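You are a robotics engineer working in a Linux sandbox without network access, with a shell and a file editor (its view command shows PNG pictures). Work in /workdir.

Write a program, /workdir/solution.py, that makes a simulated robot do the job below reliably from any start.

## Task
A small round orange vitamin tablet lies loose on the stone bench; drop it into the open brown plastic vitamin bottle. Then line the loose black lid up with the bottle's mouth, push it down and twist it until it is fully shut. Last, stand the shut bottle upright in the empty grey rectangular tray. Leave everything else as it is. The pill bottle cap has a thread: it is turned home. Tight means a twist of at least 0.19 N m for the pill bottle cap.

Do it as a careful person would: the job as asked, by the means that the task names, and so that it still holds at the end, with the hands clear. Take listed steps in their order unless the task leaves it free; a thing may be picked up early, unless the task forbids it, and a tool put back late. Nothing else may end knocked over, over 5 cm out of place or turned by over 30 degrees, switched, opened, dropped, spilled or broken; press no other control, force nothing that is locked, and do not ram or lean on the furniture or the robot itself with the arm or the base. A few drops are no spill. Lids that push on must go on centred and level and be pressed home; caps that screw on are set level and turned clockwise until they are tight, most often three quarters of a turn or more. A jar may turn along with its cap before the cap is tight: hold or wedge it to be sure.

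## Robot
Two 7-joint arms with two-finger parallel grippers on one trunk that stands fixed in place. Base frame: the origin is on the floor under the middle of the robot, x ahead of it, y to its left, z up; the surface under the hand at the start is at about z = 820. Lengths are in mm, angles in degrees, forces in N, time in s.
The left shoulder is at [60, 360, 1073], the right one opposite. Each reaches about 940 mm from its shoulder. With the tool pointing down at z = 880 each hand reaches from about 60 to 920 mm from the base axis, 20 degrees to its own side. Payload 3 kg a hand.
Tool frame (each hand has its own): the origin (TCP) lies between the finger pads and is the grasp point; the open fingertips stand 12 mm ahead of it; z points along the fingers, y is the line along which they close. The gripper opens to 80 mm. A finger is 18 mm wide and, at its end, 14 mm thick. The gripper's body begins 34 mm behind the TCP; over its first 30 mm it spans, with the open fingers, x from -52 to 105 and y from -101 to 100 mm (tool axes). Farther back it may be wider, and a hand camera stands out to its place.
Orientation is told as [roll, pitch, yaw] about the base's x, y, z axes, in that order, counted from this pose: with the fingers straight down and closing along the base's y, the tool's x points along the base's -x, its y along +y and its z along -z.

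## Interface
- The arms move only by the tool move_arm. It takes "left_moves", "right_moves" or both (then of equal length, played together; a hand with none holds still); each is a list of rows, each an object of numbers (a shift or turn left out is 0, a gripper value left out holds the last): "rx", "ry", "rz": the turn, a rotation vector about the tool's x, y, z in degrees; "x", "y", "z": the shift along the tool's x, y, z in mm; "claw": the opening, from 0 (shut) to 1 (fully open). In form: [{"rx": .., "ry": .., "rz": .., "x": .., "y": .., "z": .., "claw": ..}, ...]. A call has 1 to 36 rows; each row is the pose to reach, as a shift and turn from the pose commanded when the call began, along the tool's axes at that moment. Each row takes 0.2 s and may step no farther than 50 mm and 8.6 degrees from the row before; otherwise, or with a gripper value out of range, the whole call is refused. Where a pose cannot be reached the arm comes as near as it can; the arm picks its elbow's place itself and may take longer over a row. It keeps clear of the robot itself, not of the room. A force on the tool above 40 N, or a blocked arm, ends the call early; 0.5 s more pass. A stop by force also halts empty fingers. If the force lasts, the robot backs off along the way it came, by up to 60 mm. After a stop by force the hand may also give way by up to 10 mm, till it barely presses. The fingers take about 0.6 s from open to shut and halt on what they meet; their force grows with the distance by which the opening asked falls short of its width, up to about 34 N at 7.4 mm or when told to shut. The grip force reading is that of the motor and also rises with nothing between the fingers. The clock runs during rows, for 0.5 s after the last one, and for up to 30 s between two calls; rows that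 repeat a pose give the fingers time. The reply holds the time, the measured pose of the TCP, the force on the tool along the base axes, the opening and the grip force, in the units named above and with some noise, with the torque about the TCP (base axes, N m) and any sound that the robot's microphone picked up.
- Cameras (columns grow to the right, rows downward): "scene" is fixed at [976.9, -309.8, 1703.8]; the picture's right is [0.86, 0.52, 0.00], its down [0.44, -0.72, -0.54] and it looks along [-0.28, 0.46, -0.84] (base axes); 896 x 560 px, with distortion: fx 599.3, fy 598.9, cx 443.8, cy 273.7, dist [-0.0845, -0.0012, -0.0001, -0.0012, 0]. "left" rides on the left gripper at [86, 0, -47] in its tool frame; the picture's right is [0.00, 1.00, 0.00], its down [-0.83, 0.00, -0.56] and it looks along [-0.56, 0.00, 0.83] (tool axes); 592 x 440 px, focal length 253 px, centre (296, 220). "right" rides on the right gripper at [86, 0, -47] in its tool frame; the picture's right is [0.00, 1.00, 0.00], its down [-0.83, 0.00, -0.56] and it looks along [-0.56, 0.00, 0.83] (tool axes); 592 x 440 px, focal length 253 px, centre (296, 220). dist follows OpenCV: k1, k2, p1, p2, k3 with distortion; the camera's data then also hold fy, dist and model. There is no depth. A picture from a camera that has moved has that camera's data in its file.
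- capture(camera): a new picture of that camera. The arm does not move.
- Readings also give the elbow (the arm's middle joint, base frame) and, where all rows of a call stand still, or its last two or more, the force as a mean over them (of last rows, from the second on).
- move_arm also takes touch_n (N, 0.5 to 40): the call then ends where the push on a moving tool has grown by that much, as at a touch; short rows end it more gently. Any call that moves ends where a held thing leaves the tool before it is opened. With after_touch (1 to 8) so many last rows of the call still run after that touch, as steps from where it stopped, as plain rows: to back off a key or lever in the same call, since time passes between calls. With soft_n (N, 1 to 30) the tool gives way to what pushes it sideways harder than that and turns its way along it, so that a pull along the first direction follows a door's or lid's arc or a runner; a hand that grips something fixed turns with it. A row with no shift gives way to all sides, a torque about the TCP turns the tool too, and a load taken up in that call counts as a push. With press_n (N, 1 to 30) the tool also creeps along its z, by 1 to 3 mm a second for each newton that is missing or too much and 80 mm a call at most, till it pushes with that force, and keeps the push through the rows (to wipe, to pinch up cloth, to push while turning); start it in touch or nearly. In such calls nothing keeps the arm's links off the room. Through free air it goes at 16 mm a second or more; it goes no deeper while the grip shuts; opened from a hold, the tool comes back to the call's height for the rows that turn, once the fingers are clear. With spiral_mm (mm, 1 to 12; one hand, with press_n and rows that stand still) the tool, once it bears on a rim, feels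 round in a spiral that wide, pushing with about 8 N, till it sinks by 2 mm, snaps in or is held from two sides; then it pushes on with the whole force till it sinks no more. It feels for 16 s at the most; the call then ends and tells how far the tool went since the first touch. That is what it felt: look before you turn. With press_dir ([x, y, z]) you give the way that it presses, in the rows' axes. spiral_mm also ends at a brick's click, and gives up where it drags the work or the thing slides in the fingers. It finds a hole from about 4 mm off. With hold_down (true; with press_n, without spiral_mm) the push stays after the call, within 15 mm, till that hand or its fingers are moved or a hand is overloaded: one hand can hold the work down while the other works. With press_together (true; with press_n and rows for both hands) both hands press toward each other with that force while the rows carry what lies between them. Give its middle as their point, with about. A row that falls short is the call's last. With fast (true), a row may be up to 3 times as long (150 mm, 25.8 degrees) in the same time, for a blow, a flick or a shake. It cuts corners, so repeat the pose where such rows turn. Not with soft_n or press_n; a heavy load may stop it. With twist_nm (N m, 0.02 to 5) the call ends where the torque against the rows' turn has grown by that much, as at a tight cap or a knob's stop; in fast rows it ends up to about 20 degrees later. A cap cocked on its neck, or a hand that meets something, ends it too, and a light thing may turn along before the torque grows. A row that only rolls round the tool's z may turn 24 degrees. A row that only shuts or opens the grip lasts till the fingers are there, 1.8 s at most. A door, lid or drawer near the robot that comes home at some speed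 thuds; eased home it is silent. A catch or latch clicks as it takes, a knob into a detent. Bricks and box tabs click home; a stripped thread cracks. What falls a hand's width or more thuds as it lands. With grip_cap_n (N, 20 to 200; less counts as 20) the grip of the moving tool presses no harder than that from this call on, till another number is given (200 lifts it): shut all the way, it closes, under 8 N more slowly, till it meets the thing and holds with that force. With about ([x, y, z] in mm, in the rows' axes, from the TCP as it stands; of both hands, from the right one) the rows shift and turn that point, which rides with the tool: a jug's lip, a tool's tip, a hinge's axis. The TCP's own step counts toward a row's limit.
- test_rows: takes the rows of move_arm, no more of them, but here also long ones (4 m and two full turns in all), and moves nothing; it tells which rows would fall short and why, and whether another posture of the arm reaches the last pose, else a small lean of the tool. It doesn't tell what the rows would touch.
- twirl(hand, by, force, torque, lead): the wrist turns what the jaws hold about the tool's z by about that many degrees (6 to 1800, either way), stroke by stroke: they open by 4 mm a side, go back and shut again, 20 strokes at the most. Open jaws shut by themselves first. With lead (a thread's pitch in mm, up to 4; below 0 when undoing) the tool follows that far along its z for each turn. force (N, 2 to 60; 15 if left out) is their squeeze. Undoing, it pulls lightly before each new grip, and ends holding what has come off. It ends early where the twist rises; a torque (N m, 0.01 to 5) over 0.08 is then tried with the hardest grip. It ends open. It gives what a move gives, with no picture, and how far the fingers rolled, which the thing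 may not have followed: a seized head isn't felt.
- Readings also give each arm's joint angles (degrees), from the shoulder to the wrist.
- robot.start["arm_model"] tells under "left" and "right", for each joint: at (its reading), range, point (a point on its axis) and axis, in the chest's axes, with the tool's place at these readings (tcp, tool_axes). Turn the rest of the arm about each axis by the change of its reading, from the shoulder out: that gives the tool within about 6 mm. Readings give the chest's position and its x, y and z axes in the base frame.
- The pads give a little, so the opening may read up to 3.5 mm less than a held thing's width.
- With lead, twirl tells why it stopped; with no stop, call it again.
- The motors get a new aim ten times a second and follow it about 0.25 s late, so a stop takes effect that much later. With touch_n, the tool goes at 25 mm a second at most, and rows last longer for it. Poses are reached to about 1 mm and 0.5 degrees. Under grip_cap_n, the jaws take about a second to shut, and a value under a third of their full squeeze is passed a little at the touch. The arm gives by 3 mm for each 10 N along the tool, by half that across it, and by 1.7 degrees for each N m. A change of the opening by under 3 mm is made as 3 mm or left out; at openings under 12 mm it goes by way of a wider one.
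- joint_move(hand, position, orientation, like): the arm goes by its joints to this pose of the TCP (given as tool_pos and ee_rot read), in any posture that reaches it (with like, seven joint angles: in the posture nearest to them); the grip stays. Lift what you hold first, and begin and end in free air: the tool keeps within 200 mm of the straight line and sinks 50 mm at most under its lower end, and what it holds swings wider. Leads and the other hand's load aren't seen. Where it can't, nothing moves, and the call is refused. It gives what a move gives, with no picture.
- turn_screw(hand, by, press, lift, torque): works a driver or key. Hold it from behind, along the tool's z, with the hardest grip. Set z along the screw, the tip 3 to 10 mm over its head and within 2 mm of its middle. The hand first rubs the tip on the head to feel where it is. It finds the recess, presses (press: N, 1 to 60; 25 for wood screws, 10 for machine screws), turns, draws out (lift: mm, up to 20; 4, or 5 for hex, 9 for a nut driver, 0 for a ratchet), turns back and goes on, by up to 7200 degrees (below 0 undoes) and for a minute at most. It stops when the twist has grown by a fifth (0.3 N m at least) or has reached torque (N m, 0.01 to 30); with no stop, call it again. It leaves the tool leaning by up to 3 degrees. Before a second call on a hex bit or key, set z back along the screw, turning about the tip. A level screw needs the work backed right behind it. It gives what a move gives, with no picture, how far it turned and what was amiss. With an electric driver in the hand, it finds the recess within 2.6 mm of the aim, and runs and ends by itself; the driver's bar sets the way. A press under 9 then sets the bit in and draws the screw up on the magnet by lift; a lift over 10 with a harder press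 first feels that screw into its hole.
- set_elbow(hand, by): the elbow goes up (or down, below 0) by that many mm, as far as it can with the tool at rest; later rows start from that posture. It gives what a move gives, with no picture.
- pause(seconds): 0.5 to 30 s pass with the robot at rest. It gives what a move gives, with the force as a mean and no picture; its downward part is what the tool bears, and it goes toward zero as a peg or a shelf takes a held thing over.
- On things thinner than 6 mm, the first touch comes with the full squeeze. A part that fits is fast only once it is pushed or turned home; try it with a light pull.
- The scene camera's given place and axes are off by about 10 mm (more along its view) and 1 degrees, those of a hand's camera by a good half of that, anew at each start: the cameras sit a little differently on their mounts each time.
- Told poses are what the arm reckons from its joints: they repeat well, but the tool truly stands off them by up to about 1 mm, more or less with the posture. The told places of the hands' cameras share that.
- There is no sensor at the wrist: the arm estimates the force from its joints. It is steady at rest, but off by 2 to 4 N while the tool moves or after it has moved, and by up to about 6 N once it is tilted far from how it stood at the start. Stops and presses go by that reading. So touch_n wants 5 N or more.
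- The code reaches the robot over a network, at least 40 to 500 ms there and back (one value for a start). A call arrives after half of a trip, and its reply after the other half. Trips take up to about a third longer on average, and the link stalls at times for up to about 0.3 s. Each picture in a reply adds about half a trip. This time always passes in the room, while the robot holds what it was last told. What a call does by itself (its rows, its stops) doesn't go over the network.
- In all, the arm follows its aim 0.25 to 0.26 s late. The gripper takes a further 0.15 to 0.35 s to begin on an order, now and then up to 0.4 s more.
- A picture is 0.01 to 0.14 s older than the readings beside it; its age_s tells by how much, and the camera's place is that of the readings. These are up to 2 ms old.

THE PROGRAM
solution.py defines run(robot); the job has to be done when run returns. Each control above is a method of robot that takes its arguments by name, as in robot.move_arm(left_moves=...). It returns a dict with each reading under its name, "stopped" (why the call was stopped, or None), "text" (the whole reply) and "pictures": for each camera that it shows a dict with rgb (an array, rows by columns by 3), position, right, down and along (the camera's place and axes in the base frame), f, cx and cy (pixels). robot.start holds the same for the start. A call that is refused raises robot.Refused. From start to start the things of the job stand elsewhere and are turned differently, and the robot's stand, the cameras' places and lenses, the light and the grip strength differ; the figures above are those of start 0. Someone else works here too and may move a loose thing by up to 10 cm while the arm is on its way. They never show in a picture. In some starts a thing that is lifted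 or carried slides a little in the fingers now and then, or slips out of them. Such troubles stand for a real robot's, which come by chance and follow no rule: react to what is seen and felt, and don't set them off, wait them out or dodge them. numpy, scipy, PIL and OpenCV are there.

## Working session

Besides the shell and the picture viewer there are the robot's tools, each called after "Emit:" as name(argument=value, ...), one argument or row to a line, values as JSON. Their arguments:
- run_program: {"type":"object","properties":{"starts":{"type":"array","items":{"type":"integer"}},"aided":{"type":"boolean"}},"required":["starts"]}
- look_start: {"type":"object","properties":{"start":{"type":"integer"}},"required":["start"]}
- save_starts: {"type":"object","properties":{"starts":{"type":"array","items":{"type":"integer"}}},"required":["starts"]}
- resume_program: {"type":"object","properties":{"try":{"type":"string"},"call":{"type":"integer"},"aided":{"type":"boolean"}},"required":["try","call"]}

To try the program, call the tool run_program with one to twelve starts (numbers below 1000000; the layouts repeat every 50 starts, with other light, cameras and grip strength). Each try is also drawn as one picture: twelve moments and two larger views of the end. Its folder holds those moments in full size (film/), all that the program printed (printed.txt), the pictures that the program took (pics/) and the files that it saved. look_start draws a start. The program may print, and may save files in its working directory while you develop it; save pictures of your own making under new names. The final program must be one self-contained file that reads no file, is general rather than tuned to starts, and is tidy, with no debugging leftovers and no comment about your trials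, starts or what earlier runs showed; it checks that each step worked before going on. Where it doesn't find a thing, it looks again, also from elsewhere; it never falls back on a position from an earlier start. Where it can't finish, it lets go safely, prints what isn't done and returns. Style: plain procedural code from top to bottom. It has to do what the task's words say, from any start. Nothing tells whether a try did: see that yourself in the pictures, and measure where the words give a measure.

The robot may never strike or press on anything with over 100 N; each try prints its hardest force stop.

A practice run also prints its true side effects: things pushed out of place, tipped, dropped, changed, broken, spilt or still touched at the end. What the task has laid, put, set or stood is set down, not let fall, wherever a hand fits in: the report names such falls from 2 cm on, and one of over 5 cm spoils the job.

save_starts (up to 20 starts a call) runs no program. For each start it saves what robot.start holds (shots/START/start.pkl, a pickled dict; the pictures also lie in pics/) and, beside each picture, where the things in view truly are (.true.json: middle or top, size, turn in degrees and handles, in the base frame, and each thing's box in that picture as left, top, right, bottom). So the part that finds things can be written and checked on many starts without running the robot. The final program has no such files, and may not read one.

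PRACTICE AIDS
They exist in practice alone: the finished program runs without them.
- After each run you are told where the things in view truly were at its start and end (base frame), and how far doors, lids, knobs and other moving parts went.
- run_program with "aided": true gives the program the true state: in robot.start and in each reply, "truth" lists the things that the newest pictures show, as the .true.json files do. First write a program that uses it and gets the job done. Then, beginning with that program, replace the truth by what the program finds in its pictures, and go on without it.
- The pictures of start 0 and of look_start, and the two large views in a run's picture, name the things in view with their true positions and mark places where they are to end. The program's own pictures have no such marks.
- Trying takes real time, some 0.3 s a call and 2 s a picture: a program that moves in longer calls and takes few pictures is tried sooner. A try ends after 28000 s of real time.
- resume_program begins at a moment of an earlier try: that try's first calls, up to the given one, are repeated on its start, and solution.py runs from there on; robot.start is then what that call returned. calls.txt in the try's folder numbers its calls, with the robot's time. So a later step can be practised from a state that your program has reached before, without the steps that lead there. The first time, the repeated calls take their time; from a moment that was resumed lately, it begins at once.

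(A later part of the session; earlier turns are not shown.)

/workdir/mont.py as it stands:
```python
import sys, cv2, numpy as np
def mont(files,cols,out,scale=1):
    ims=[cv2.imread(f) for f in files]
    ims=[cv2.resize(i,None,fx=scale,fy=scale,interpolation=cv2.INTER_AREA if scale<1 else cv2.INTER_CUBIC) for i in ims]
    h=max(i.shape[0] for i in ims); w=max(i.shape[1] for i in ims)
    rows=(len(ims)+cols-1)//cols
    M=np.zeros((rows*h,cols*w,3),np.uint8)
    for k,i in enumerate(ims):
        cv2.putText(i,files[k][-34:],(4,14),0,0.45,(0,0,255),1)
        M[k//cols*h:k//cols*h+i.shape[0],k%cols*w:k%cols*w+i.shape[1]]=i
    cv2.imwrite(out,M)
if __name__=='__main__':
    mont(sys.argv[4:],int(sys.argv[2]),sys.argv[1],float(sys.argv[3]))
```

Emit:
resume_program(
  try="004_start7",
  call=49,
  aided=true,
)

```text
start 7: the program ran to its end; ended at 151 s after 51 calls; force stops 0; side effects: pills is still touched; pills/cap is still touched; picture: runs/005_start7/film.png
truly, at the start (base frame, mm): chewable tablet middle [719.0, -228.0, 823.0], turned 42.0 degrees; pill bottle middle [642.0, -51.0, 860.0], turned -37.0 degrees; unit2 drawer3 in tray top [666.0, 334.0, 824.0], turned 36.0 degrees; drawer tray middle [666.0, 334.0, 837.0], turned 36.0 degrees; pill bottle cap middle [680.0, 80.0, 828.0], turned 90.0 degrees
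truly, at the end (base frame, mm): pill bottle middle [643.0, -49.0, 965.0], turned 163.0 degrees; unit2 drawer3 in tray top [666.0, 334.0, 824.0], turned 36.0 degrees; pill bottle cap middle [643.0, -49.0, 1001.0], turned 19.0 degrees; hand care drawer middle [750.0, 40.0, 664.0], slid to 0.0 (shut 0.0, open 390.0); wax pot middle [910.0, 100.0, 856.0], turned -90.0 degrees; face cloth middle [938.0, -178.0, 823.0], its own corners [[1044.0, -275.0, 823.0], [1036.0, -78.0, 823.0], [837.0, -85.0, 823.0], [846.0, -282.0, 823.0]], 100% lying open; wax spatula middle [910.0, 190.0, 821.0], turned 93.0 degrees; drawer tray middle [666.0, 334.0, 837.0], turned 36.0 degrees; serum bottle dropper middle [910.0, -360.0, 893.0], turned -100.0 degrees; serum bottle middle [910.0, -360.0, 852.0], turned -100.0 degrees
truly, parts that move: hand care drawer slides from 0 (shut) to 390 (open) mm: 0 at the start, 0 to 0 on the way, 0 at the end; wax heat dial turns from 0 (shut) to 160 (open) degrees: 0 at the start, 0 to 0 on the way, 0 at the end
 go t 81.1 pos [642.2, -49.9, 1010.1] rot [-0.1, -0.2, -40.1] F [-0.5, -1.4, -1.7] T [0.27, -0.26, 0.07] w 36.3 40.1 stop None []
## go t 85.8 pos [557.3, -134.6, 983.7] rot [-3.2, -87.8, 47.9] F [1.6, 1.0, 5.1] T [-0.22, 0.29, 0.07] w 80.0 0.1 stop None []
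## go t 87.0 pos [600.4, -92.3, 950.4] rot [4.4, -88.4, 40.9] F [0.7, 1.0, 4.3] T [-0.19, 0.15, 0.02] w 80.0 0.0 stop None []
## go t 89.2 pos [642.0, -49.5, 948.9] rot [0.6, -87.8, 44.7] F [1.4, 1.0, 3.8] T [-0.21, 0.04, 0.1] w 80.0 0.1 stop None []
## shut t 92.8 pos [641.9, -49.7, 948.8] rot [2.6, -87.8, 42.2] F [1.2, 1.3, 4.0] T [-0.23, 0.18, 0.06] w 40.9 39.0 stop None []
## pause t 94.6 pos [641.9, -49.7, 948.9] rot [2.5, -87.8, 42.3] F [1.3, 1.3, 4.0] T [-0.24, 0.19, 0.06] w 40.9 39.5 stop None []
## pause t 94.6 pos [642.2, -49.9, 1010.1] rot [-0.1, -0.2, -40.1] F [-0.7, -0.9, 0.0] T [0.16, -0.29, 0.0] w 36.3 40.2 stop None []
([175.0, 50.0], 125.0)
0 -42.8 TL 0.22 TR -0.09 Hyaw 44.50 [1.1, 1.8, 3.1] ([175.0, 47.0], 128.0) []
1 -45.5 TL 0.23 TR -0.12 Hyaw 44.50 [1.2, 1.6, 2.9] ([175.0, 45.0], 130.0) []
2 -48.7 TL 0.34 TR -0.14 Hyaw 44.40 [1.2, 1.2, 2.9] ([175.0, 42.0], 133.0) []
3 -51.5 TL 0.35 TR -0.29 Hyaw 44.30 [1.2, 1.6, 4.7] ([174.0, 39.0], 135.0) []
4 -54.7 TL 0.47 TR -0.32 Hyaw 44.30 [1.6, 2.0, 4.6] ([174.0, 36.0], 138.0) []
5 -57.9 TL 0.51 TR -0.37 Hyaw 44.30 [0.5, 1.5, 5.0] ([174.0, 32.0], 142.0) []
6 -60.6 TL 0.74 TR -0.73 Hyaw 43.70 [0.6, 0.8, 5.2] ([174.0, 30.0], 144.0) []
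7 -63.8 TL 0.54 TR -0.57 Hyaw 43.90 [1.5, 1.2, 5.1] ([174.0, 30.0], 144.0) []
8 -66.8 TL 0.54 TR -0.51 Hyaw 43.90 [2.5, 1.1, 5.1] ([174.0, 30.0], 144.0) []
9 -69.7 TL 0.46 TR -0.55 Hyaw 43.90 [1.5, 0.9, 4.7] ([174.0, 30.0], 144.0) []
10 -72.5 TL 0.7 TR -0.88 Hyaw 43.50 [1.6, 1.5, 5.1] ([174.0, 29.0], 145.0) []
11 -75.5 TL 0.85 TR -0.89 Hyaw 43.40 [0.5, -0.8, 5.2] ([172.0, 28.0], 144.0) []
12 -79.0 TL 0.67 TR -0.73 Hyaw 43.60 [1.6, -0.5, 3.9] ([168.0, 24.0], 144.0) []
13 -81.9 TL 0.59 TR -0.66 Hyaw 43.70 [1.4, 0.1, 4.4] ([165.0, 21.0], 144.0) []
14 -84.6 TL 0.81 TR -0.79 Hyaw 43.30 [1.5, -0.1, 2.9] ([163.0, 19.0], 144.0) []
15 -87.5 TL 0.78 TR -0.73 Hyaw 43.40 [-0.1, -0.4, 4.5] ([163.0, 19.0], 144.0) []
16 -90.5 TL 0.71 TR -0.84 Hyaw 43.50 [-0.2, 0.5, 4.9] ([163.0, 19.0], 144.0) []
17 -93.9 TL 0.69 TR -0.78 Hyaw 43.70 [0.3, 1.2, 4.2] ([163.0, 19.0], 144.0) []
18 -96.6 TL 0.72 TR -0.76 Hyaw 43.70 [0.4, 0.9, 4.2] ([163.0, 19.0], 144.0) []
19 -99.8 TL 0.75 TR -0.77 Hyaw 43.70 [-0.1, 0.8, 3.6] ([163.0, 19.0], 144.0) []
```

```bash
cd /workdir; ls runs/005_start7/pics | head -12 | tr '\n' ' '; f=$(ls runs/005_start7/pics/*scene.png | tail -1); l=$(ls runs/005_start7/pics/*left.png | tail -1);  r=$(ls runs/005_start7/pics/*right.png | tail -1); python3 mont.py v/a.png 2 1 $f $l $r runs/005_start7/film/05*
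```

```text
073_scene.json 073_scene.png 074_left.json 074_left.png 078_right.json 078_right.png 080_right.json 080_right.png 083_right.json 083_right.png 085_right.json 085_right.png 
```

View /workdir/v/a.png

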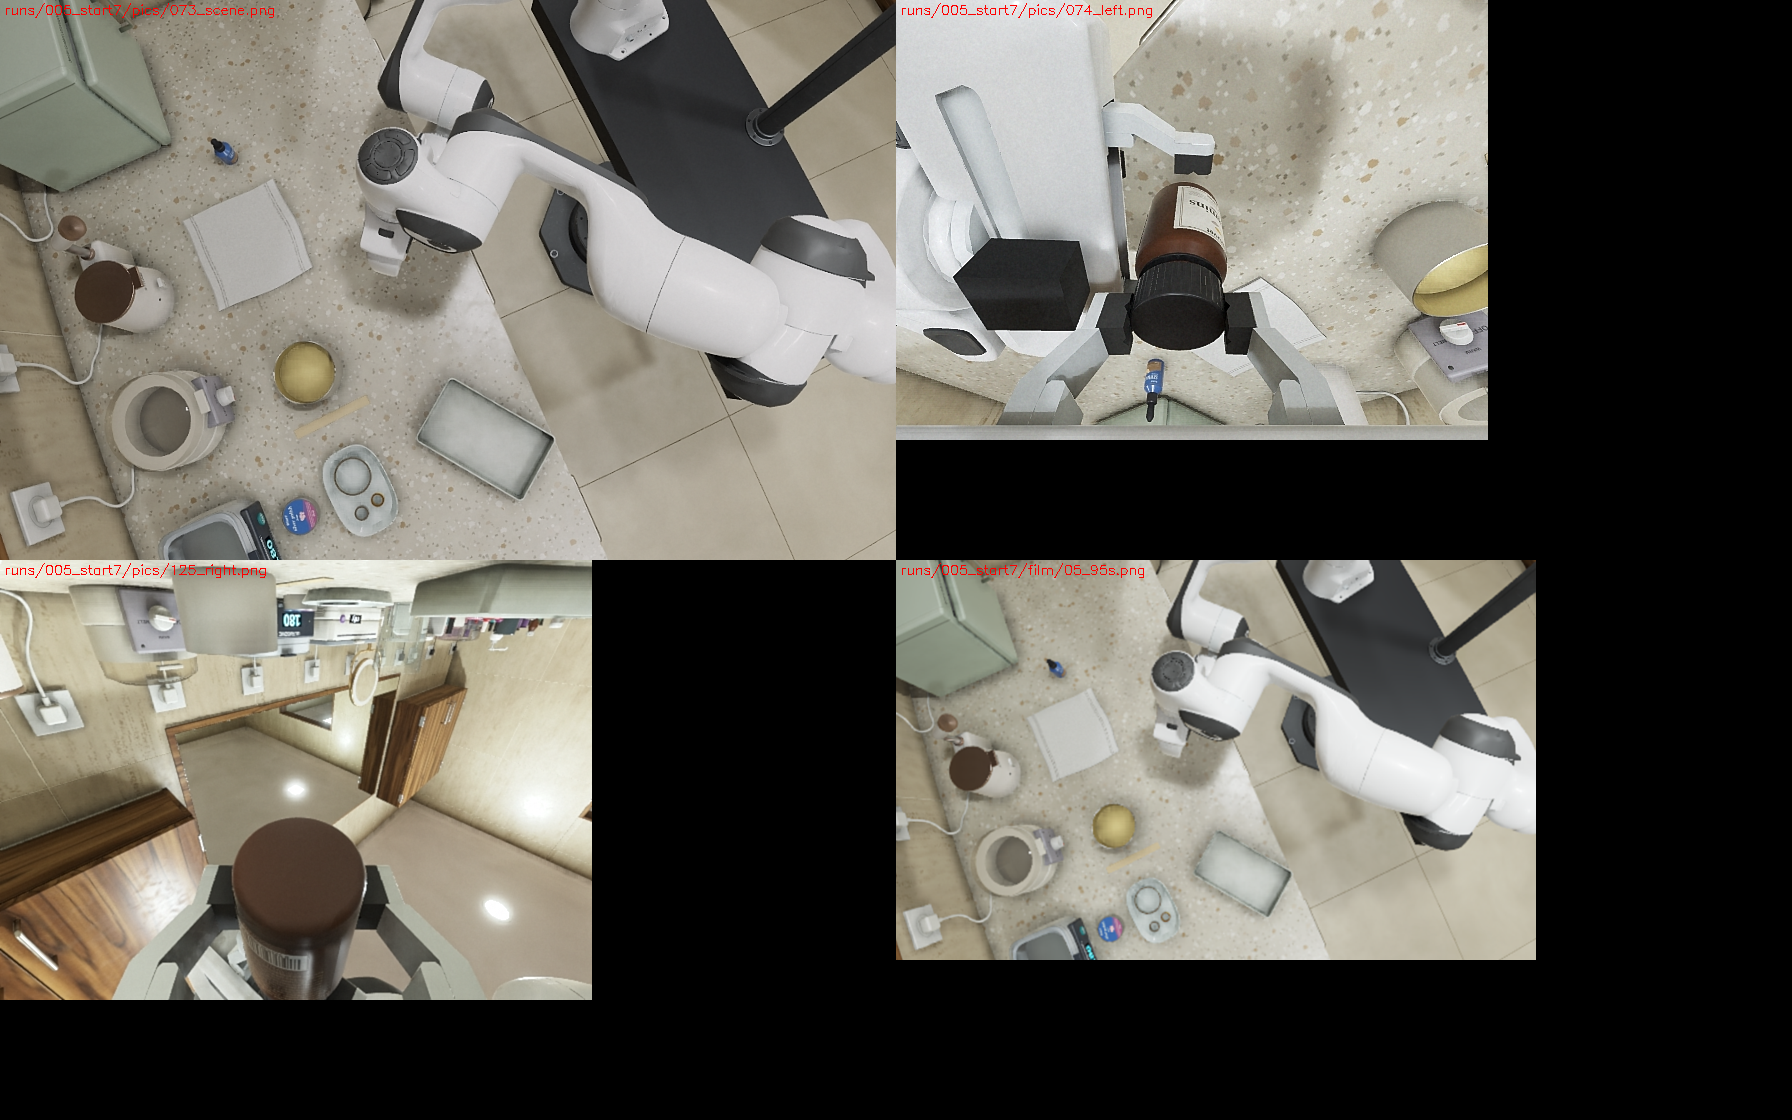

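```bash
cd /workdir; cat > kin.py <<'E'
import pickle, numpy as np
from scipy.spatial.transform import Rotation as Rot
from scipy.optimize import least_squares
d=pickle.load(open('shots/7/start.pkl','rb'))
R0=np.diag([-1.,1.,-1.])
def ori(roll=0,pitch=0,yaw=0): return Rot.from_euler('xyz',[roll,pitch,yaw],degrees=True).as_matrix()@R0
def fk(h,q):
    m=d['arm_model'][h]; R=np.eye(3); t=np.zeros(3); pts=[]
    for i in range(7):
        p=np.array(m['point'][i]); a=np.array(m['axis'][i]); a/=np.linalg.norm(a)
        pts.append(R@p+t)
        Ri=Rot.from_rotvec(a*np.radians(q[i]-m['at'][i])).as_matrix()
        t=t+R@(p-Ri@p); R=R@Ri
    c=np.array(d['chest position'])
    return R@np.array(m['tcp'])+t+c, R@np.array(m['tool_axes']).T, np.array(pts)+c
def ik(h,p,R,q0,w=0.02):
    m=d['arm_model'][h]; lo,hi=np.array(m['range']).T
    def f(q):
        P,Rr,_=fk(h,q); return np.r_[P-p,5*Rot.from_matrix(Rr@R.T).as_rotvec(degrees=True),w*(q-q0)]
    s=least_squares(f,np.clip(q0,lo+1,hi-1),bounds=(lo,hi)); return s.x,np.linalg.norm(s.fun[:6])
if __name__=='__main__':
    np.set_printoptions(precision=0,suppress=True)
    p,R,pts=fk('right',[-8.5, 4.6, 24.3, 149.0, 147.4, 63.7, -167.9]); print(p,R.round(2)*100,pts)
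    p,R,pts=fk('left',[-10.7, 83.2, 101.6, 75.9, -86.0, 102.9, -208.6]); print(p,pts)
    for yaw in (30,45,60,75,90):
        q=np.array(d['right_joint angles'],float)
        for a in np.linspace(0,1,12):
            q,e=ik('right',np.array([650,-30,1100-165*a]),ori(0,-85*a,yaw*a),q)
        print(yaw,q,round(e,1),fk('right',q)[2][3:5])
E
python3 kin.py
```

```text
[ 557. -135.  983.] [[  -2.  -70.   71.]
 [  -3.   71.   70.]
 [-100.   -1.   -4.]] [[  60. -360. 1073.]
 [  60. -360. 1073.]
 [  85. -364. 1388.]
 [ 164. -341. 1382.]
 [ 399. -265. 1077.]
 [ 399. -265. 1077.]
 [ 486. -205.  987.]]
[ 641.  -51. 1011.] [[  60.  360. 1073.]
 [  60.  360. 1073.]
 [ 368.  418. 1111.]
 [ 381.  338. 1127.]
 [ 606.   30. 1218.]
 [ 606.   30. 1218.]
 [ 641.  -51. 1111.]]
30 [ -36.   53.   70.  121. -164.   46.  119.] 70.1 [[ 325. -457. 1238.]
 [ 507. -159. 1058.]]
45 [-43.  99.  77. 125. -14. -33. -87.] 31.1 [[ 342. -510. 1006.]
 [ 463. -141.  949.]]
60 [-45.  95.  73. 124. -30. -22. -71.] 0.0 [[ 337. -525. 1022.]
 [ 473. -169.  925.]]
75 [ -31.   85.   61.   85. -132.  -33.   43.] 0.1 [[ 370. -462. 1059.]
 [ 653. -250.  889.]]
90 [-49.  99.  80. 112. -12.  26. -92.] 0.0 [[ 323. -543. 1010.]
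 [ 562. -236.  956.]]
```

```bash
cd /workdir; cat > e4.py <<'E'
import numpy as np, cv2, pickle
from scipy.spatial.transform import Rotation as Rot
DOWN=np.diag([-1.,1.,-1.])
robot=None; now={}; turn={'left':0.,'right':0.}; LOG=[]
SH={'left':np.array([60,360,1073.]),'right':np.array([60,-360,1073.])}
def rotation(yaw,lean=(0,0)):
    return (Rot.from_rotvec([lean[1],-lean[0],0],degrees=True)*Rot.from_euler('z',yaw,degrees=True)).as_matrix()@DOWN
def tool(h):
    return np.array(now[h+'_tool_pos'],float),Rot.from_euler('xyz',now[h+'_ee_rot'],degrees=True).as_matrix()@DOWN
def angles(h):
    R=tool(h)[1]; s=np.hypot(R[0,2],R[1,2])
    lean=R[:2,2]/max(s,1e-9)*np.degrees(np.arctan2(s,-R[2,2]))
    Y=rotation(0,lean).T@R
    yaw=-np.degrees(np.arctan2(Y[1,0],Y[0,0]))
    return turn[h]+(yaw-turn[h]+180)%360-180,lean
def note(r,h,tag):
    now.update(r)
    ex=[l for l in r['text'].split('\n') if not l.startswith(('left_','right_','time','chest','left joints','right joints'))]
    print('%6.1f'%r['time'],tag,h[0],r[h+'_tool_pos'],r[h+'_ee_rot'],'F',r[h+'_wrist_force'],'Tz',r[h+'_ft_torque'][2],'w',r[h+'_width'],r[h+'_gripper_force'],ex or '')
    return r
def move(h,p=None,yaw=None,lean=None,gap=None,step=40,spin=8,rest=0,tag='',**kw):
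    while True:
        p0,R0=tool(h); y0,l0=angles(h)
        p=p0 if p is None else np.array(p,float); yaw=y0 if yaw is None else yaw; lean=l0 if lean is None else np.array(lean,float)
        n=int(max(1,np.ceil(np.linalg.norm(p-p0)/step),np.ceil((abs(yaw-y0)+np.linalg.norm(lean-l0))/spin)))
        rows=[]
        for k in range(1,min(n,36-rest)+1):
            s=k/n
            v=np.r_[R0.T@(p-p0)*s,Rot.from_matrix(R0.T@rotation(y0+s*(yaw-y0),l0+s*(lean-l0))).as_rotvec(degrees=True)]
            row=dict(zip(('x','y','z','rx','ry','rz'),map(float,v)))
            if gap is not None: row['claw']=gap/80
            rows.append(row)
        r=note(robot.move_arm(**{h+'_moves':rows+rows[-1:]*rest},**kw),h,tag)
        turn[h]=y0+s*(yaw-y0)
        if s==1 or r['stopped']: return r
def grip(h,gap,force=200):
    return note(robot.move_arm(**{h+'_moves':[{'claw':gap/80}]*2},grip_cap_n=force),h,'grip')['%s_width'%h]
def lean_for(h,p):
    d=np.array(p[:2])-SH[h][:2]; u=d/np.linalg.norm(d)
    for a in range(0,50,5):
        c,s=np.cos(np.radians(a)),np.sin(np.radians(a))
        if np.hypot(np.linalg.norm(d)-207*s-88*c,p[2]+207*c-88*s-1073)<700: return u*a
    return u*45
def az(h,p): return np.degrees(np.arctan2(p[1]-SH[h][1],p[0]-SH[h][0]))
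T={}
def look(h,tag):
    r=robot.capture(camera=h); pic=r['pictures'][h]
    for t in r['truth']:
        if 'centre' in t and t['name'] in ('chewable tablet','pill bottle','pill bottle cap','drawer tray'):
            o=T.get(t['name'])
            if o and (np.linalg.norm(np.subtract(o['centre'],t['centre']))>1.8 or abs(o['tilt']-t['tilt'])>1): print('        ',tag,t['name'],t['centre'],t['yaw'],t['tilt'])
            T[t['name']]=t
    LOG.append(dict(pic,hand=h,tag=tag,tool=tool(h),width=now[h+'_width'],truth=dict(T),seen=r['truth']))
def at(n): return np.array(T[n]['centre'],float)
def approach(h,n,z,yaw,gap,up=70):
    for k in range(3):
        p=at(n); l=lean_for(h,[p[0],p[1],z]); R=rotation(yaw,l)
        move(h,np.array([p[0],p[1],z])-R[:,2]*up+[0,0,30],yaw,l,gap,tag='hover'); look(h,'hover '+n)
        if np.linalg.norm(at(n)-p)>3: continue
        move(h,np.array([p[0],p[1],z])-R[:,2]*35,yaw,l,tag='near'); look(h,'near '+n)
        if np.linalg.norm(at(n)-p)<3: return p,l
    return p,l
def park(h):
    move(h,[480,380 if h=='left' else -380,1120],0,(0,0),80,tag='park')
def job():
    for t in robot.start['truth']: T[t['name']]=t
    for h in ('right','left'): LOG.append(dict(robot.start['pictures'][h],hand=h,tag='start',tool=tool(h),width=80,truth=dict(T),seen=[]))
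    park('left')
    for h,s in (('right',-1),('left',1)):
        for x,y,z,yaw,l in ((600,430,1100,20,(-10,0)),(700,330,1030,80,(0,0)),(700,230,1030,-80,(0,0)),(640,100,1100,-20,(-15,0))):
            move(h,[x,s*y,z],s*yaw,l,rest=1,tag='survey'); look(h,'survey')
        park(h)
    B,TB,C,TR='pill bottle','chewable tablet','pill bottle cap','drawer tray'
    b=at(B)
    dl,dr=[np.linalg.norm(b[:2]-SH[h][:2]) for h in('left','right')]
    if dl>775 or dr>790:
        h='left' if dl<dr else 'right'
        yaw=az(h,b); b,l=approach(h,B,893,yaw,65)
        move(h,[b[0],b[1],893],yaw,l,step=10); grip(h,0); look(h,'held bottle')
        move(h,[b[0],b[1],903],yaw,l,step=10)
        spots=[np.array([x,y]) for x in (640,670,700) for y in (-80,-50,-20,10)]
        spot=max(spots,key=lambda s:min(np.linalg.norm(s-at(C)[:2]),np.linalg.norm(s-at(TB)[:2])))
        move(h,[spot[0],spot[1],913],yaw,l,step=25,tag='carry'); look(h,'carry bottle')
        move(h,[spot[0],spot[1],888],yaw,l,step=3,touch_n=6,tag='down'); grip(h,65)
        move(h,tool(h)[0]-tool(h)[1][:,2]*70); look(h,'left bottle'); 
        if h=='left': park(h)
    h='right'; t=at(TB); d=at(B)-t; yaw=az(h,t)
    if np.linalg.norm(d[:2])<140: yaw=(np.degrees(np.arctan2(d[1],d[0]))+90)%180-90
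    t,l=approach(h,TB,833,yaw,40)
    move(h,[t[0],t[1],842],yaw,l,step=15); move(h,[t[0],t[1],828],yaw,l,step=3,touch_n=6,tag='touch')
    move(h,tool(h)[0]+[0,0,.8]); grip(h,0,20); look(h,'gripped tablet')
    move(h,[t[0],t[1],935],yaw,l,step=25); look(h,'lifted tablet')
    for k in range(3):
        b=at(B); move(h,[b[0],b[1],945],yaw,(0,0),step=25,tag='carry'); look(h,'tablet over bottle')
        if np.linalg.norm(b-at(B))<3: break
    move(h,[b[0],b[1],916],step=15); look(h,'tablet at bottle'); grip(h,30)
    move(h,tool(h)[0]+[0,0,30]); move(h,np.array([b[0],b[1],990])-tool(h)[1][:,0]*80,gap=80); look(h,'into bottle')
    park(h)
    h='left'; c=at(C); d=at(B)-c; yaw=az(h,c)+30
    if np.linalg.norm(d[:2])<140: yaw=(np.degrees(np.arctan2(d[1],d[0]))+110)%180-110
    c,l=approach(h,C,838,yaw,60)
    move(h,[c[0],c[1],838],yaw,l,step=10); grip(h,0); look(h,'gripped cap')
    move(h,[c[0],c[1],935],yaw,l,step=25); look(h,'lifted cap')
    yaw=az(h,b)+105
    for k in range(3):
        b=at(B); move(h,[b[0],b[1],950],yaw,(0,0),step=25,tag='carry'); look(h,'cap over bottle')
        if np.linalg.norm(b-at(B))<3: break
    move(h,[b[0],b[1],924],yaw,(0,0),step=15); look(h,'cap at bottle')
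    move(h,[b[0],b[1],900],yaw,(0,0),step=2,touch_n=6,tag='touch'); look(h,'cap on bottle')
    if tool(h)[0][2]>913 or now['left_width']<30: print('FAILED to seat'); return
    note(robot.move_arm(left_moves=[{}]*3+[{'rz':8.*(i+1)} for i in range(33)],press_n=20),h,'screw'); turn[h]-=264; look(h,'screwed')
    note(robot.move_arm(left_moves=[{'z':-4},{'z':-8},{'z':-12}]),h,'unload')
    grip(h,60); move(h,tool(h)[0]+[0,0,40]); move(h,[b[0],b[1],960],70,(0,0)); look(h,'closed bottle')
    r=robot.joint_move(hand='right',position=[480,-300,1020],orientation=[0,-90,55],like=[-15,10,25,140,130,60,-160]); note(r,'right','joint'); print(r['right_joint angles']); turn['right']=55
    u=np.array([np.cos(np.radians(55)),np.sin(np.radians(55))])
    b=at(B); move(h,[b[0],b[1],905],70,(0,0),step=15); grip(h,0); look(h,'gripped bottle')
    move('right',np.r_[b[:2]-u*130,940],55,u*85); print(now['right_joint angles'],now['right_elbow'])
    move(h,[b[0],b[1],985],70,(0,0),step=20); look(h,'lifted bottle'); look('right','side')
    if now['left_width']<30: print('FAILED lost'); return
    move('right',np.r_[b[:2],935],55,u*85,step=20); print(now['right_joint angles']); grip('right',0); look(h,'both')
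    for k in range(12):
        note(robot.move_arm(left_moves=[{'rz':2},{'rz':4},{'rz':4},{'rz':4}]),h,'tight'); print('           TR',now['right_ft_torque'][2])
        if now['left_ft_torque'][2]-now['right_ft_torque'][2]>1.0: break
    look(h,'tight'); print('rel',(T[B]['yaw']-T[C]['yaw']-(B0-C0))%360)
    grip('right',80); move('right',np.r_[b[:2]-u*130,940],55,u*85)
    move(h,[b[0],b[1],955],None,(0,0),step=20); look(h,'carry closed')
    for k in range(3):
        t=at(TR); move(h,[t[0],t[1],955],0,(0,0),step=25,tag='carry'); look(h,'over tray')
        if np.linalg.norm(t-at(TR))<3: break
    move(h,[t[0],t[1],900],0,(0,0),step=4,touch_n=6,tag='down'); grip(h,65); move(h,[t[0],t[1],1000]); look(h,'end')
def run(r):
    global robot,B0,C0
    robot=r; now.update(r.start)
    B0=[t['yaw'] for t in r.start['truth'] if t['name']=='pill bottle'][0]; C0=90
    try: job()
    finally: pickle.dump(LOG,open('log.pkl','wb'))
E
cp e4.py solution.py
```

```text
(no output)
```

Emit:
run_program(
  starts=[0,1,2],
  aided=true,
)

```text
start 0: the program ran to its end; ended at 152 s after 106 calls; force stops 0; side effects: none; picture: runs/006_start0/film.png
truly, at the start (base frame, mm): chewable tablet middle [752.0, -198.0, 823.0], turned 65.0 degrees; pill bottle middle [842.0, 38.0, 860.0], turned 172.0 degrees; unit2 drawer3 in tray top [769.0, 433.0, 824.0], turned 35.0 degrees; drawer tray middle [769.0, 433.0, 837.0], turned 35.0 degrees; pill bottle cap middle [730.0, 80.0, 828.0], turned 90.0 degrees
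truly, at the end (base frame, mm): pill bottle middle [769.0, 433.0, 864.0], turned 112.0 degrees; unit2 drawer3 in tray top [769.0, 433.0, 824.0], turned 35.0 degrees; pill bottle cap middle [769.0, 433.0, 899.0], turned 180.0 degrees; drawer tray middle [769.0, 433.0, 837.0], turned 35.0 degrees; ring middle [938.0, 359.0, 828.0], turned 90.0 degrees; ring middle [973.0, 369.0, 828.0], turned 90.0 degrees; trinket dish middle [960.0, 330.0, 829.0], turned 94.0 degrees; measuring jug middle [980.0, 600.0, 892.0], turned 90.0 degrees; bangle middle [962.0, 302.0, 831.0], turned 90.0 degrees; wax spatula middle [960.0, 190.0, 821.0], turned 93.0 degrees; silver polish tin lid middle [1075.0, 330.0, 838.0], turned -98.0 degrees; lipstick drawer middle [799.0, 560.0, 664.0], slid to 0.0 (shut 0.0, open 390.0); silver polish tin middle [1075.0, 330.0, 830.0], turned -98.0 degrees; ultrasonic start button middle [1135.0, 305.0, 860.0], slid to -0.0 (shut 0.0, open 3.0); wax pot middle [960.0, 100.0, 856.0], turned -90.0 degrees; sanitiser button middle [1147.0, 565.0, 855.0], slid to -0.0 (shut 0.0, open 3.0)
truly, parts that move: face care drawer slides from 0 (shut) to 390 (open) mm: 0 at the start, 0 to 0 on the way, 0 at the end; cosmetics fridge door turns from 0 (shut) to 110 (open) degrees: 0 at the start, 0 to 0 on the way, 0 at the end; lipstick drawer slides from 0 (shut) to 390 (open) mm: 0 at the start, 0 to 0 on the way, 0 at the end; hand care drawer slides from 0 (shut) to 390 (open) mm: 0 at the start, 0 to 0 on the way, 0 at the end; wax heat dial turns from 0 (shut) to 160 (open) degrees: 0 at the start, 0 to 0 on the way, 0 at the end; wax warmer lid turns from 0 (shut) to 105 (open) degrees: -0 at the start, -0 to -0 on the way, -0 at the end; steamer switch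 turns from -10 (shut) to 10 (open) degrees: -10 at the start, -10 to -10 on the way, -10 at the end; ultrasonic start button slides from 0 (shut) to 3 (open) mm: -0 at the start, -0 to -0 on the way, -0 at the end
-6.2, 25.4, 23.9, 126.6, 133.2, 56.1, -166.0]
 124.7 grip r [636.9, -78.3, 935.2] [0.6, -84.8, 54.4] F [4.0, -2.1, 0.3] Tz 0.5 w 41.2 33.8 
 126.3 tight l [637.4, -78.8, 985.3] [0.2, -0.1, 66.1] F [-1.1, 1.9, -1.6] Tz 0.18 w 36.1 33.8 
           TR 0.27
 127.7 tight l [637.3, -78.8, 985.3] [0.2, -0.1, 61.9] F [-1.3, 2.1, -1.6] Tz 0.17 w 36.1 34.1 
           TR 0.22
 129.1 tight l [637.4, -78.7, 985.3] [0.2, -0.1, 58.1] F [-1.4, 2.1, -1.6] Tz 0.16 w 36.1 34.2 
           TR 0.22
 130.5 tight l [637.4, -78.7, 984.9] [0.2, 0.0, 53.9] F [-1.2, 1.4, -0.9] Tz 0.27 w 36.1 33.8 
           TR 0.17
 132.0 tight l [637.5, -78.8, 984.9] [0.2, 0.0, 50.0] F [-2.2, 2.8, -1.2] Tz 0.42 w 36.1 34.1 
           TR 0.17
 133.4 tight l [637.5, -78.6, 984.9] [0.3, 0.0, 46.3] F [-1.8, 2.8, -1.6] Tz 0.54 w 36.1 33.9 
           TR -0.12
 134.8 tight l [637.5, -78.7, 985.0] [0.2, 0.1, 42.6] F [-3.7, 2.5, -2.0] Tz 0.56 w 36.1 33.7 
           TR -0.25
 136.2 tight l [637.5, -78.4, 985.0] [0.2, -0.2, 39.0] F [-1.6, 3.0, -2.9] Tz 0.92 w 36.1 33.1 
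           TR -0.21
         tight pill bottle cap [639.0, -78.0, 976.0] -141.0 0
rel 211.0
 137.8 grip r [637.1, -78.1, 935.4] [2.6, -84.9, 52.5] F [3.5, -1.7, -0.1] Tz 0.44 w 80.0 0.1 
 139.2  r [563.2, -185.3, 939.2] [3.1, -84.8, 51.9] F [3.0, -2.6, 1.2] Tz 0.48 w 80.0 0.0 
 140.2  l [637.8, -78.8, 954.9] [-0.3, -0.1, 38.0] F [-0.6, 2.0, -0.4] Tz 0.01 w 36.1 33.4 
         carry closed chewable tablet [640.0, -78.0, 877.0] 42.0 0
         carry closed pill bottle [639.0, -78.0, 910.0] 150.0 0
         carry closed pill bottle cap [639.0, -78.0, 946.0] -142.0 0
 145.3 carry l [769.6, 431.6, 954.6] [0.1, 0.1, -0.1] F [0.2, 0.1, -1.4] Tz 0.02 w 36.1 33.2 
         over tray chewable tablet [771.0, 432.0, 877.0] 4.0 1
         over tray pill bottle [770.0, 433.0, 910.0] 112.0 1
         over tray pill bottle cap [770.0, 433.0, 946.0] 180.0 1
 148.9 down l [769.1, 433.1, 908.6] [0.1, 0.0, 0.0] F [-0.7, 1.7, 0.4] Tz 0.16 w 36.1 33.4 ["stopped in row 14 (left hand): the force on the tool changed by as much as was asked; the commanded pose now lies on the row's line, as far along as the tool got"]
 150.3 grip l [769.1, 433.1, 908.6] [0.1, 0.0, 0.0] F [-0.7, 1.6, 0.1] Tz 0.16 w 65.1 0.1 
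 151.6  l [768.7, 433.8, 999.7] [-0.1, 0.2, 0.0] F [0.4, 1.8, -1.5] Tz -0.05 w 65.1 0.1 
         end chewable tablet [771.0, 433.0, 831.0] 4.0 0
         end pill bottle [769.0, 433.0, 864.0] 112.0 0
         end pill bottle cap [769.0, 433.0, 899.0] 180.0 0

start 1: the program ran to its end; ended at 74 s after 54 calls; force stops 0; side effects: pills/cap is still touched; picture: runs/006_start1/film.png
truly, at the start (base frame, mm): chewable tablet middle [578.0, -367.0, 823.0], turned 59.0 degrees; pill bottle middle [618.0, -62.0, 860.0], turned 104.0 degrees; unit2 drawer3 in tray top [745.0, 449.0, 824.0], turned -3.0 degrees; pill bottle cap middle [680.0, 80.0, 828.0], turned 90.0 degrees; drawer tray middle [745.0, 449.0, 837.0], turned -3.0 degrees
truly, at the end (base frame, mm): pill bottle middle [618.0, -62.0, 860.0], turned 104.0 degrees; unit2 drawer3 in tray top [745.0, 449.0, 824.0], turned -3.0 degrees; pill bottle cap middle [618.0, -64.0, 908.0], turned 152.0 degrees; hand care drawer middle [749.0, 40.0, 664.0], slid to 0.0 (shut 0.0, open 390.0); wax pot middle [910.0, 100.0, 856.0], turned -90.0 degrees; face cloth middle [938.0, -178.0, 823.0], its own corners [[1044.0, -274.0, 823.0], [1036.0, -77.0, 823.0], [837.0, -84.0, 823.0], [846.0, -282.0, 823.0]], 100% lying open; wax spatula middle [910.0, 190.0, 821.0], turned 93.0 degrees; serum bottle dropper middle [910.0, -360.0, 893.0], turned -100.0 degrees; serum bottle middle [910.0, -360.0, 852.0], turned -100.0 degrees
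truly, parts that move: cosmetics fridge door turns from 0 (shut) to 110 (open) degrees: 0 at the start, 0 to 0 on the way, 0 at the end; face care drawer slides from 0 (shut) to 390 (open) mm: 0 at the start, 0 to 0 on the way, 0 at the end; steamer switch turns from -10 (shut) to 10 (open) degrees: -10 at the start, -10 to -10 on the way, -10 at the end; ultrasonic start button slides from 0 (shut) to 3 (open) mm: -0 at the start, -0 to -0 on the way, -0 at the end; lipstick drawer slides from 0 (shut) to 390 (open) mm: 0 at the start, 0 to 0 on the way, 0 at the end; hand care drawer slides from 0 (shut) to 390 (open) mm: 0 at the start, 0 to 0 on the way, 0 at the end; wax heat dial turns from 0 (shut) to 160 (open) degrees: 0 at the start, 0 to 0 on the way, 0 at the end; mask drawer slides from 0 (shut) to 390 (open) mm: 0 at the start, 0 to 0 on the way, 0 at the end
0.9] Tz -0.26 w 40.0 0.1 ["stopped in row 5 (right hand): the force on the tool changed by as much as was asked; the commanded pose now lies on the row's line, as far along as the tool got"]
  42.2  r [578.1, -366.8, 833.5] [0.0, 0.0, -0.7] F [-1.7, -1.8, 0.4] Tz -0.23 w 40.0 0.0 
  44.5 grip r [578.0, -366.8, 833.5] [0.0, 0.0, -0.7] F [-1.6, -1.8, 0.4] Tz -0.24 w 18.0 19.0 
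  46.5  r [577.5, -367.3, 934.8] [0.0, 0.0, -0.7] F [-1.1, 0.8, 0.6] Tz -0.13 w 18.0 19.0 
         lifted tablet chewable tablet [578.0, -367.0, 924.0] 59.0 0
  50.0 carry r [618.5, -62.0, 943.9] [0.0, 0.0, -0.8] F [-1.6, -0.2, 0.3] Tz -0.07 w 18.0 18.3 
         tablet over bottle chewable tablet [619.0, -61.0, 934.0] 59.0 0
  51.2  r [618.2, -61.4, 917.1] [0.0, 0.0, -0.7] F [-0.9, -0.6, 1.6] Tz -0.14 w 18.0 18.8 
         tablet at bottle chewable tablet [619.0, -62.0, 907.0] 59.0 0
  52.7 grip r [618.4, -61.8, 917.0] [0.0, 0.0, -0.7] F [-0.8, -0.5, 1.3] Tz -0.16 w 30.1 0.1 
  53.7  r [617.8, -61.2, 947.1] [0.0, 0.0, -0.8] F [-1.5, 0.7, 0.9] Tz -0.18 w 30.1 0.0 
  55.4  r [697.7, -63.9, 989.8] [0.0, 0.0, -0.7] F [-2.4, -0.8, 0.6] Tz -0.15 w 80.1 0.0 
         into bottle chewable tablet [613.0, -61.0, 827.0] 59.0 0
  58.5 park r [479.4, -379.2, 1120.4] [0.0, 0.0, -0.1] F [0.2, -1.4, -1.7] Tz -0.23 w 80.1 0.0 
  61.3 hover l [680.3, 79.8, 937.8] [0.2, 0.2, 5.6] F [0.0, -1.6, 0.4] Tz -0.04 w 60.0 0.1 
  62.7 near l [679.6, 80.3, 873.5] [0.1, 0.0, 5.5] F [-1.5, -2.1, -0.7] Tz -0.08 w 60.0 0.0 
  64.4  l [680.7, 79.6, 838.2] [-0.4, -0.3, 6.0] F [-1.5, -1.2, 0.3] Tz -0.18 w 60.0 0.0 
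  66.4 grip l [680.7, 79.8, 838.4] [-0.4, -0.3, 6.0] F [-1.6, -1.1, 0.4] Tz -0.18 w 36.2 30.9 
  68.0  l [679.6, 79.1, 934.5] [0.4, 0.1, 5.6] F [-0.6, -1.0, -0.9] Tz -0.28 w 36.2 31.0 
         lifted cap pill bottle cap [679.0, 79.0, 925.0] 89.0 1
  70.5 carry l [618.5, -60.7, 950.1] [-0.3, 0.3, 67.6] F [0.1, -0.6, -2.0] Tz -0.14 w 36.2 30.6 
         cap over bottle pill bottle cap [618.0, -63.0, 941.0] 151.0 1
  71.7  l [617.6, -62.2, 924.0] [0.1, -0.1, 68.1] F [-2.1, -2.9, 0.0] Tz 0.17 w 36.2 30.7 
         cap at bottle pill bottle cap [617.0, -64.0, 914.0] 152.0 0
  73.9 touch l [618.4, -62.8, 918.3] [0.1, -0.1, 68.1] F [-1.1, -1.7, 0.0] Tz 0.13 w 36.2 30.9 ["stopped in row 7 (left hand): the force on the tool changed by as much as was asked; the commanded pose now lies on the row's line, as far along as the tool got"]
         cap on bottle pill bottle cap [618.0, -64.0, 908.0] 152.0 0
FAILED to seat

start 2: the program ran to its end; ended at 128 s after 91 calls; force stops 0; side effects: none; picture: runs/006_start2/film.png
truly, at the start (base frame, mm): chewable tablet middle [837.0, -372.0, 823.0], turned -121.0 degrees; pill bottle middle [639.0, -111.0, 860.0], turned 70.0 degrees; unit2 drawer3 in tray top [708.0, 462.0, 824.0], turned -73.0 degrees; drawer tray middle [708.0, 462.0, 837.0], turned -73.0 degrees; pill bottle cap middle [680.0, 80.0, 828.0], turned 90.0 degrees; ring middle [888.0, 359.0, 828.0], turned 90.0 degrees; bangle middle [912.0, 302.0, 831.0], turned 90.0 degrees; trinket dish middle [910.0, 330.0, 829.0], turned 94.0 degrees; ring middle [923.0, 369.0, 828.0], turned 90.0 degrees; wax spatula middle [910.0, 190.0, 821.0], turned 93.0 degrees; wax pot middle [910.0, 100.0, 856.0], turned -90.0 degrees
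truly, at the end (base frame, mm): pill bottle middle [704.0, 462.0, 864.0], turned 8.0 degrees; unit2 drawer3 in tray top [708.0, 462.0, 824.0], turned -73.0 degrees; pill bottle cap middle [704.0, 462.0, 899.0], turned 178.0 degrees; drawer tray middle [708.0, 462.0, 837.0], turned -73.0 degrees; ring middle [888.0, 359.0, 828.0], turned 90.0 degrees; measuring jug middle [930.0, 600.0, 892.0], turned 90.0 degrees; ring middle [923.0, 369.0, 828.0], turned 90.0 degrees; trinket dish middle [910.0, 330.0, 829.0], turned 94.0 degrees; bangle middle [912.0, 302.0, 831.0], turned 90.0 degrees; lipstick drawer middle [750.0, 560.0, 664.0], slid to 0.0 (shut 0.0, open 390.0); serum bottle dropper middle [910.0, -360.0, 893.0], turned -100.0 degrees; silver polish tin lid middle [1025.0, 330.0, 838.0], turned -98.0 degrees; wax spatula middle [910.0, 190.0, 821.0], turned 93.0 degrees; silver polish tin middle [1025.0, 330.0, 830.0], turned -98.0 degrees; serum bottle middle [910.0, -360.0, 852.0], turned -100.0 degrees; face cloth middle [938.0, -178.0, 823.0], its own corners [[1044.0, -275.0, 823.0], [1036.0, -78.0, 823.0], [837.0, -85.0, 823.0], [846.0, -282.0, 823.0]], 100% lying open
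truly, parts that move: cosmetics fridge door turns from 0 (shut) to 110 (open) degrees: 0 at the start, 0 to 0 on the way, 0 at the end; face care drawer slides from 0 (shut) to 390 (open) mm: 0 at the start, 0 to 0 on the way, 0 at the end; steamer switch turns from -10 (shut) to 10 (open) degrees: -10 at the start, -10 to -10 on the way, -10 at the end; lipstick drawer slides from 0 (shut) to 390 (open) mm: 0 at the start, 0 to 0 on the way, 0 at the end; hand care drawer slides from 0 (shut) to 390 (open) mm: 0 at the start, 0 to 0 on the way, 0 at the end; wax heat dial turns from 0 (shut) to 160 (open) degrees: 0 at the start, 0 to 0 on the way, 0 at the end; steamer lid turns from 0 (shut) to 105 (open) degrees: -0 at the start, -0 to -0 on the way, -0 at the end; foot care drawer slides from 0 (shut) to 390 (open) mm: 0 at the start, 0 to 0 on the way, 0 at the end
ght l [639.8, -111.2, 984.9] [0.1, 0.4, 66.2] F [-0.5, -0.1, -0.4] Tz 0.07 w 36.1 33.8 
           TR -0.12
 104.6 tight l [639.7, -111.4, 984.8] [0.1, 0.1, 62.2] F [-0.6, -0.2, -1.0] Tz 0.14 w 36.1 34.3 
           TR -0.14
 106.0 tight l [639.7, -111.4, 984.8] [0.1, 0.3, 58.2] F [0.3, 0.4, -1.1] Tz 0.21 w 36.1 34.6 
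           TR -0.24
 107.3 tight l [639.8, -111.3, 984.8] [0.1, 0.1, 54.2] F [-0.5, -0.6, -0.7] Tz 0.3 w 36.1 33.9 
           TR -0.29
 108.7 tight l [639.8, -111.3, 984.7] [0.0, 0.3, 50.4] F [-0.7, -0.8, -1.5] Tz 0.26 w 36.1 34.1 
           TR -0.27
 110.0 tight l [639.8, -111.5, 984.7] [0.0, 0.1, 46.3] F [-0.7, 1.3, -0.4] Tz 0.4 w 36.1 34.0 
           TR -0.34
 111.4 tight l [640.0, -111.0, 984.8] [-0.3, 0.4, 41.8] F [-0.6, 0.8, -1.3] Tz 0.24 w 36.1 34.0 
           TR -0.19
 112.8 tight l [640.3, -110.8, 984.8] [0.0, 0.2, 38.5] F [-0.5, -0.1, -1.2] Tz 0.59 w 35.9 33.8 
           TR -0.55
         tight chewable tablet [637.0, -113.0, 907.0] -144.0 3
         tight pill bottle [639.0, -112.0, 940.0] 47.0 3
         tight pill bottle cap [640.0, -111.0, 976.0] -143.0 3
rel 210.0
 114.4 grip r [639.3, -110.9, 934.9] [4.4, -84.8, 50.6] F [0.3, -0.1, 3.1] Tz 0.09 w 79.6 0.1 
 115.9  r [564.5, -217.5, 939.9] [-0.1, -84.8, 55.0] F [-0.3, 1.5, 3.5] Tz 0.1 w 79.6 0.2 
 116.9  l [639.1, -110.1, 954.8] [-0.4, -0.1, 38.3] F [-0.9, 0.5, -0.7] Tz -0.01 w 35.9 34.0 
         carry closed chewable tablet [637.0, -114.0, 878.0] -144.0 3
         carry closed pill bottle [638.0, -112.0, 911.0] 47.0 3
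         carry closed pill bottle cap [639.0, -111.0, 946.0] -143.0 3
 122.4 carry l [708.6, 462.2, 954.7] [-0.1, 0.2, 0.2] F [0.6, -1.8, -1.4] Tz -0.01 w 35.9 34.4 
         over tray chewable tablet [704.0, 462.0, 877.0] 177.0 4
         over tray pill bottle [706.0, 462.0, 910.0] 9.0 4
         over tray pill bottle cap [708.0, 462.0, 946.0] 179.0 4
 125.8 down l [708.9, 462.3, 909.1] [-0.1, 0.1, -0.3] F [-0.4, -0.8, 0.7] Tz -0.01 w 35.9 33.8 ["stopped in row 14 (left hand): the force on the tool changed by as much as was asked; the commanded pose now lies on the row's line, as far along as the tool got"]
 127.1 grip l [708.9, 462.3, 909.1] [-0.1, 0.1, -0.3] F [-0.6, -0.7, 0.8] Tz 0.0 w 65.0 0.1 
 128.3  l [707.6, 460.9, 999.5] [-0.1, 0.2, -0.3] F [-1.4, -0.2, -1.4] Tz -0.1 w 65.0 0.1 
         end chewable tablet [704.0, 462.0, 831.0] 177.0 0
         end pill bottle [704.0, 462.0, 864.0] 8.0 0
         end pill bottle cap [704.0, 462.0, 899.0] 178.0 0
```

```bash
cd /workdir; python3 - <<'E'
s=open('e4.py').read()
s=s.replace("robot=None;","import builtins\nOUT=[]\ndef print(*a): OUT.append(' '.join(map(str,a)))\nrobot=None;")
s=s.replace("    if tool(h)[0][2]>913 or now","    if tool(h)[0][2]>913:\n        note(robot.move_arm(left_moves=[{}]*3,press_n=12,spiral_mm=5),h,'spiral'); look(h,'spiral')\n    if tool(h)[0][2]>913 or now")
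s=s.replace("finally: pickle.dump(LOG,open('log.pkl','wb'))","finally: pickle.dump(LOG,open('log.pkl','wb')); open('out.txt','w').write('\\n'.join(OUT))")
open('e4.py','w').write(s)
E
cp e4.py solution.py; ls runs/006_start0
```

```text
calls.txt
film
film.png
log.pkl
pics
printed.txt
solution.py
```

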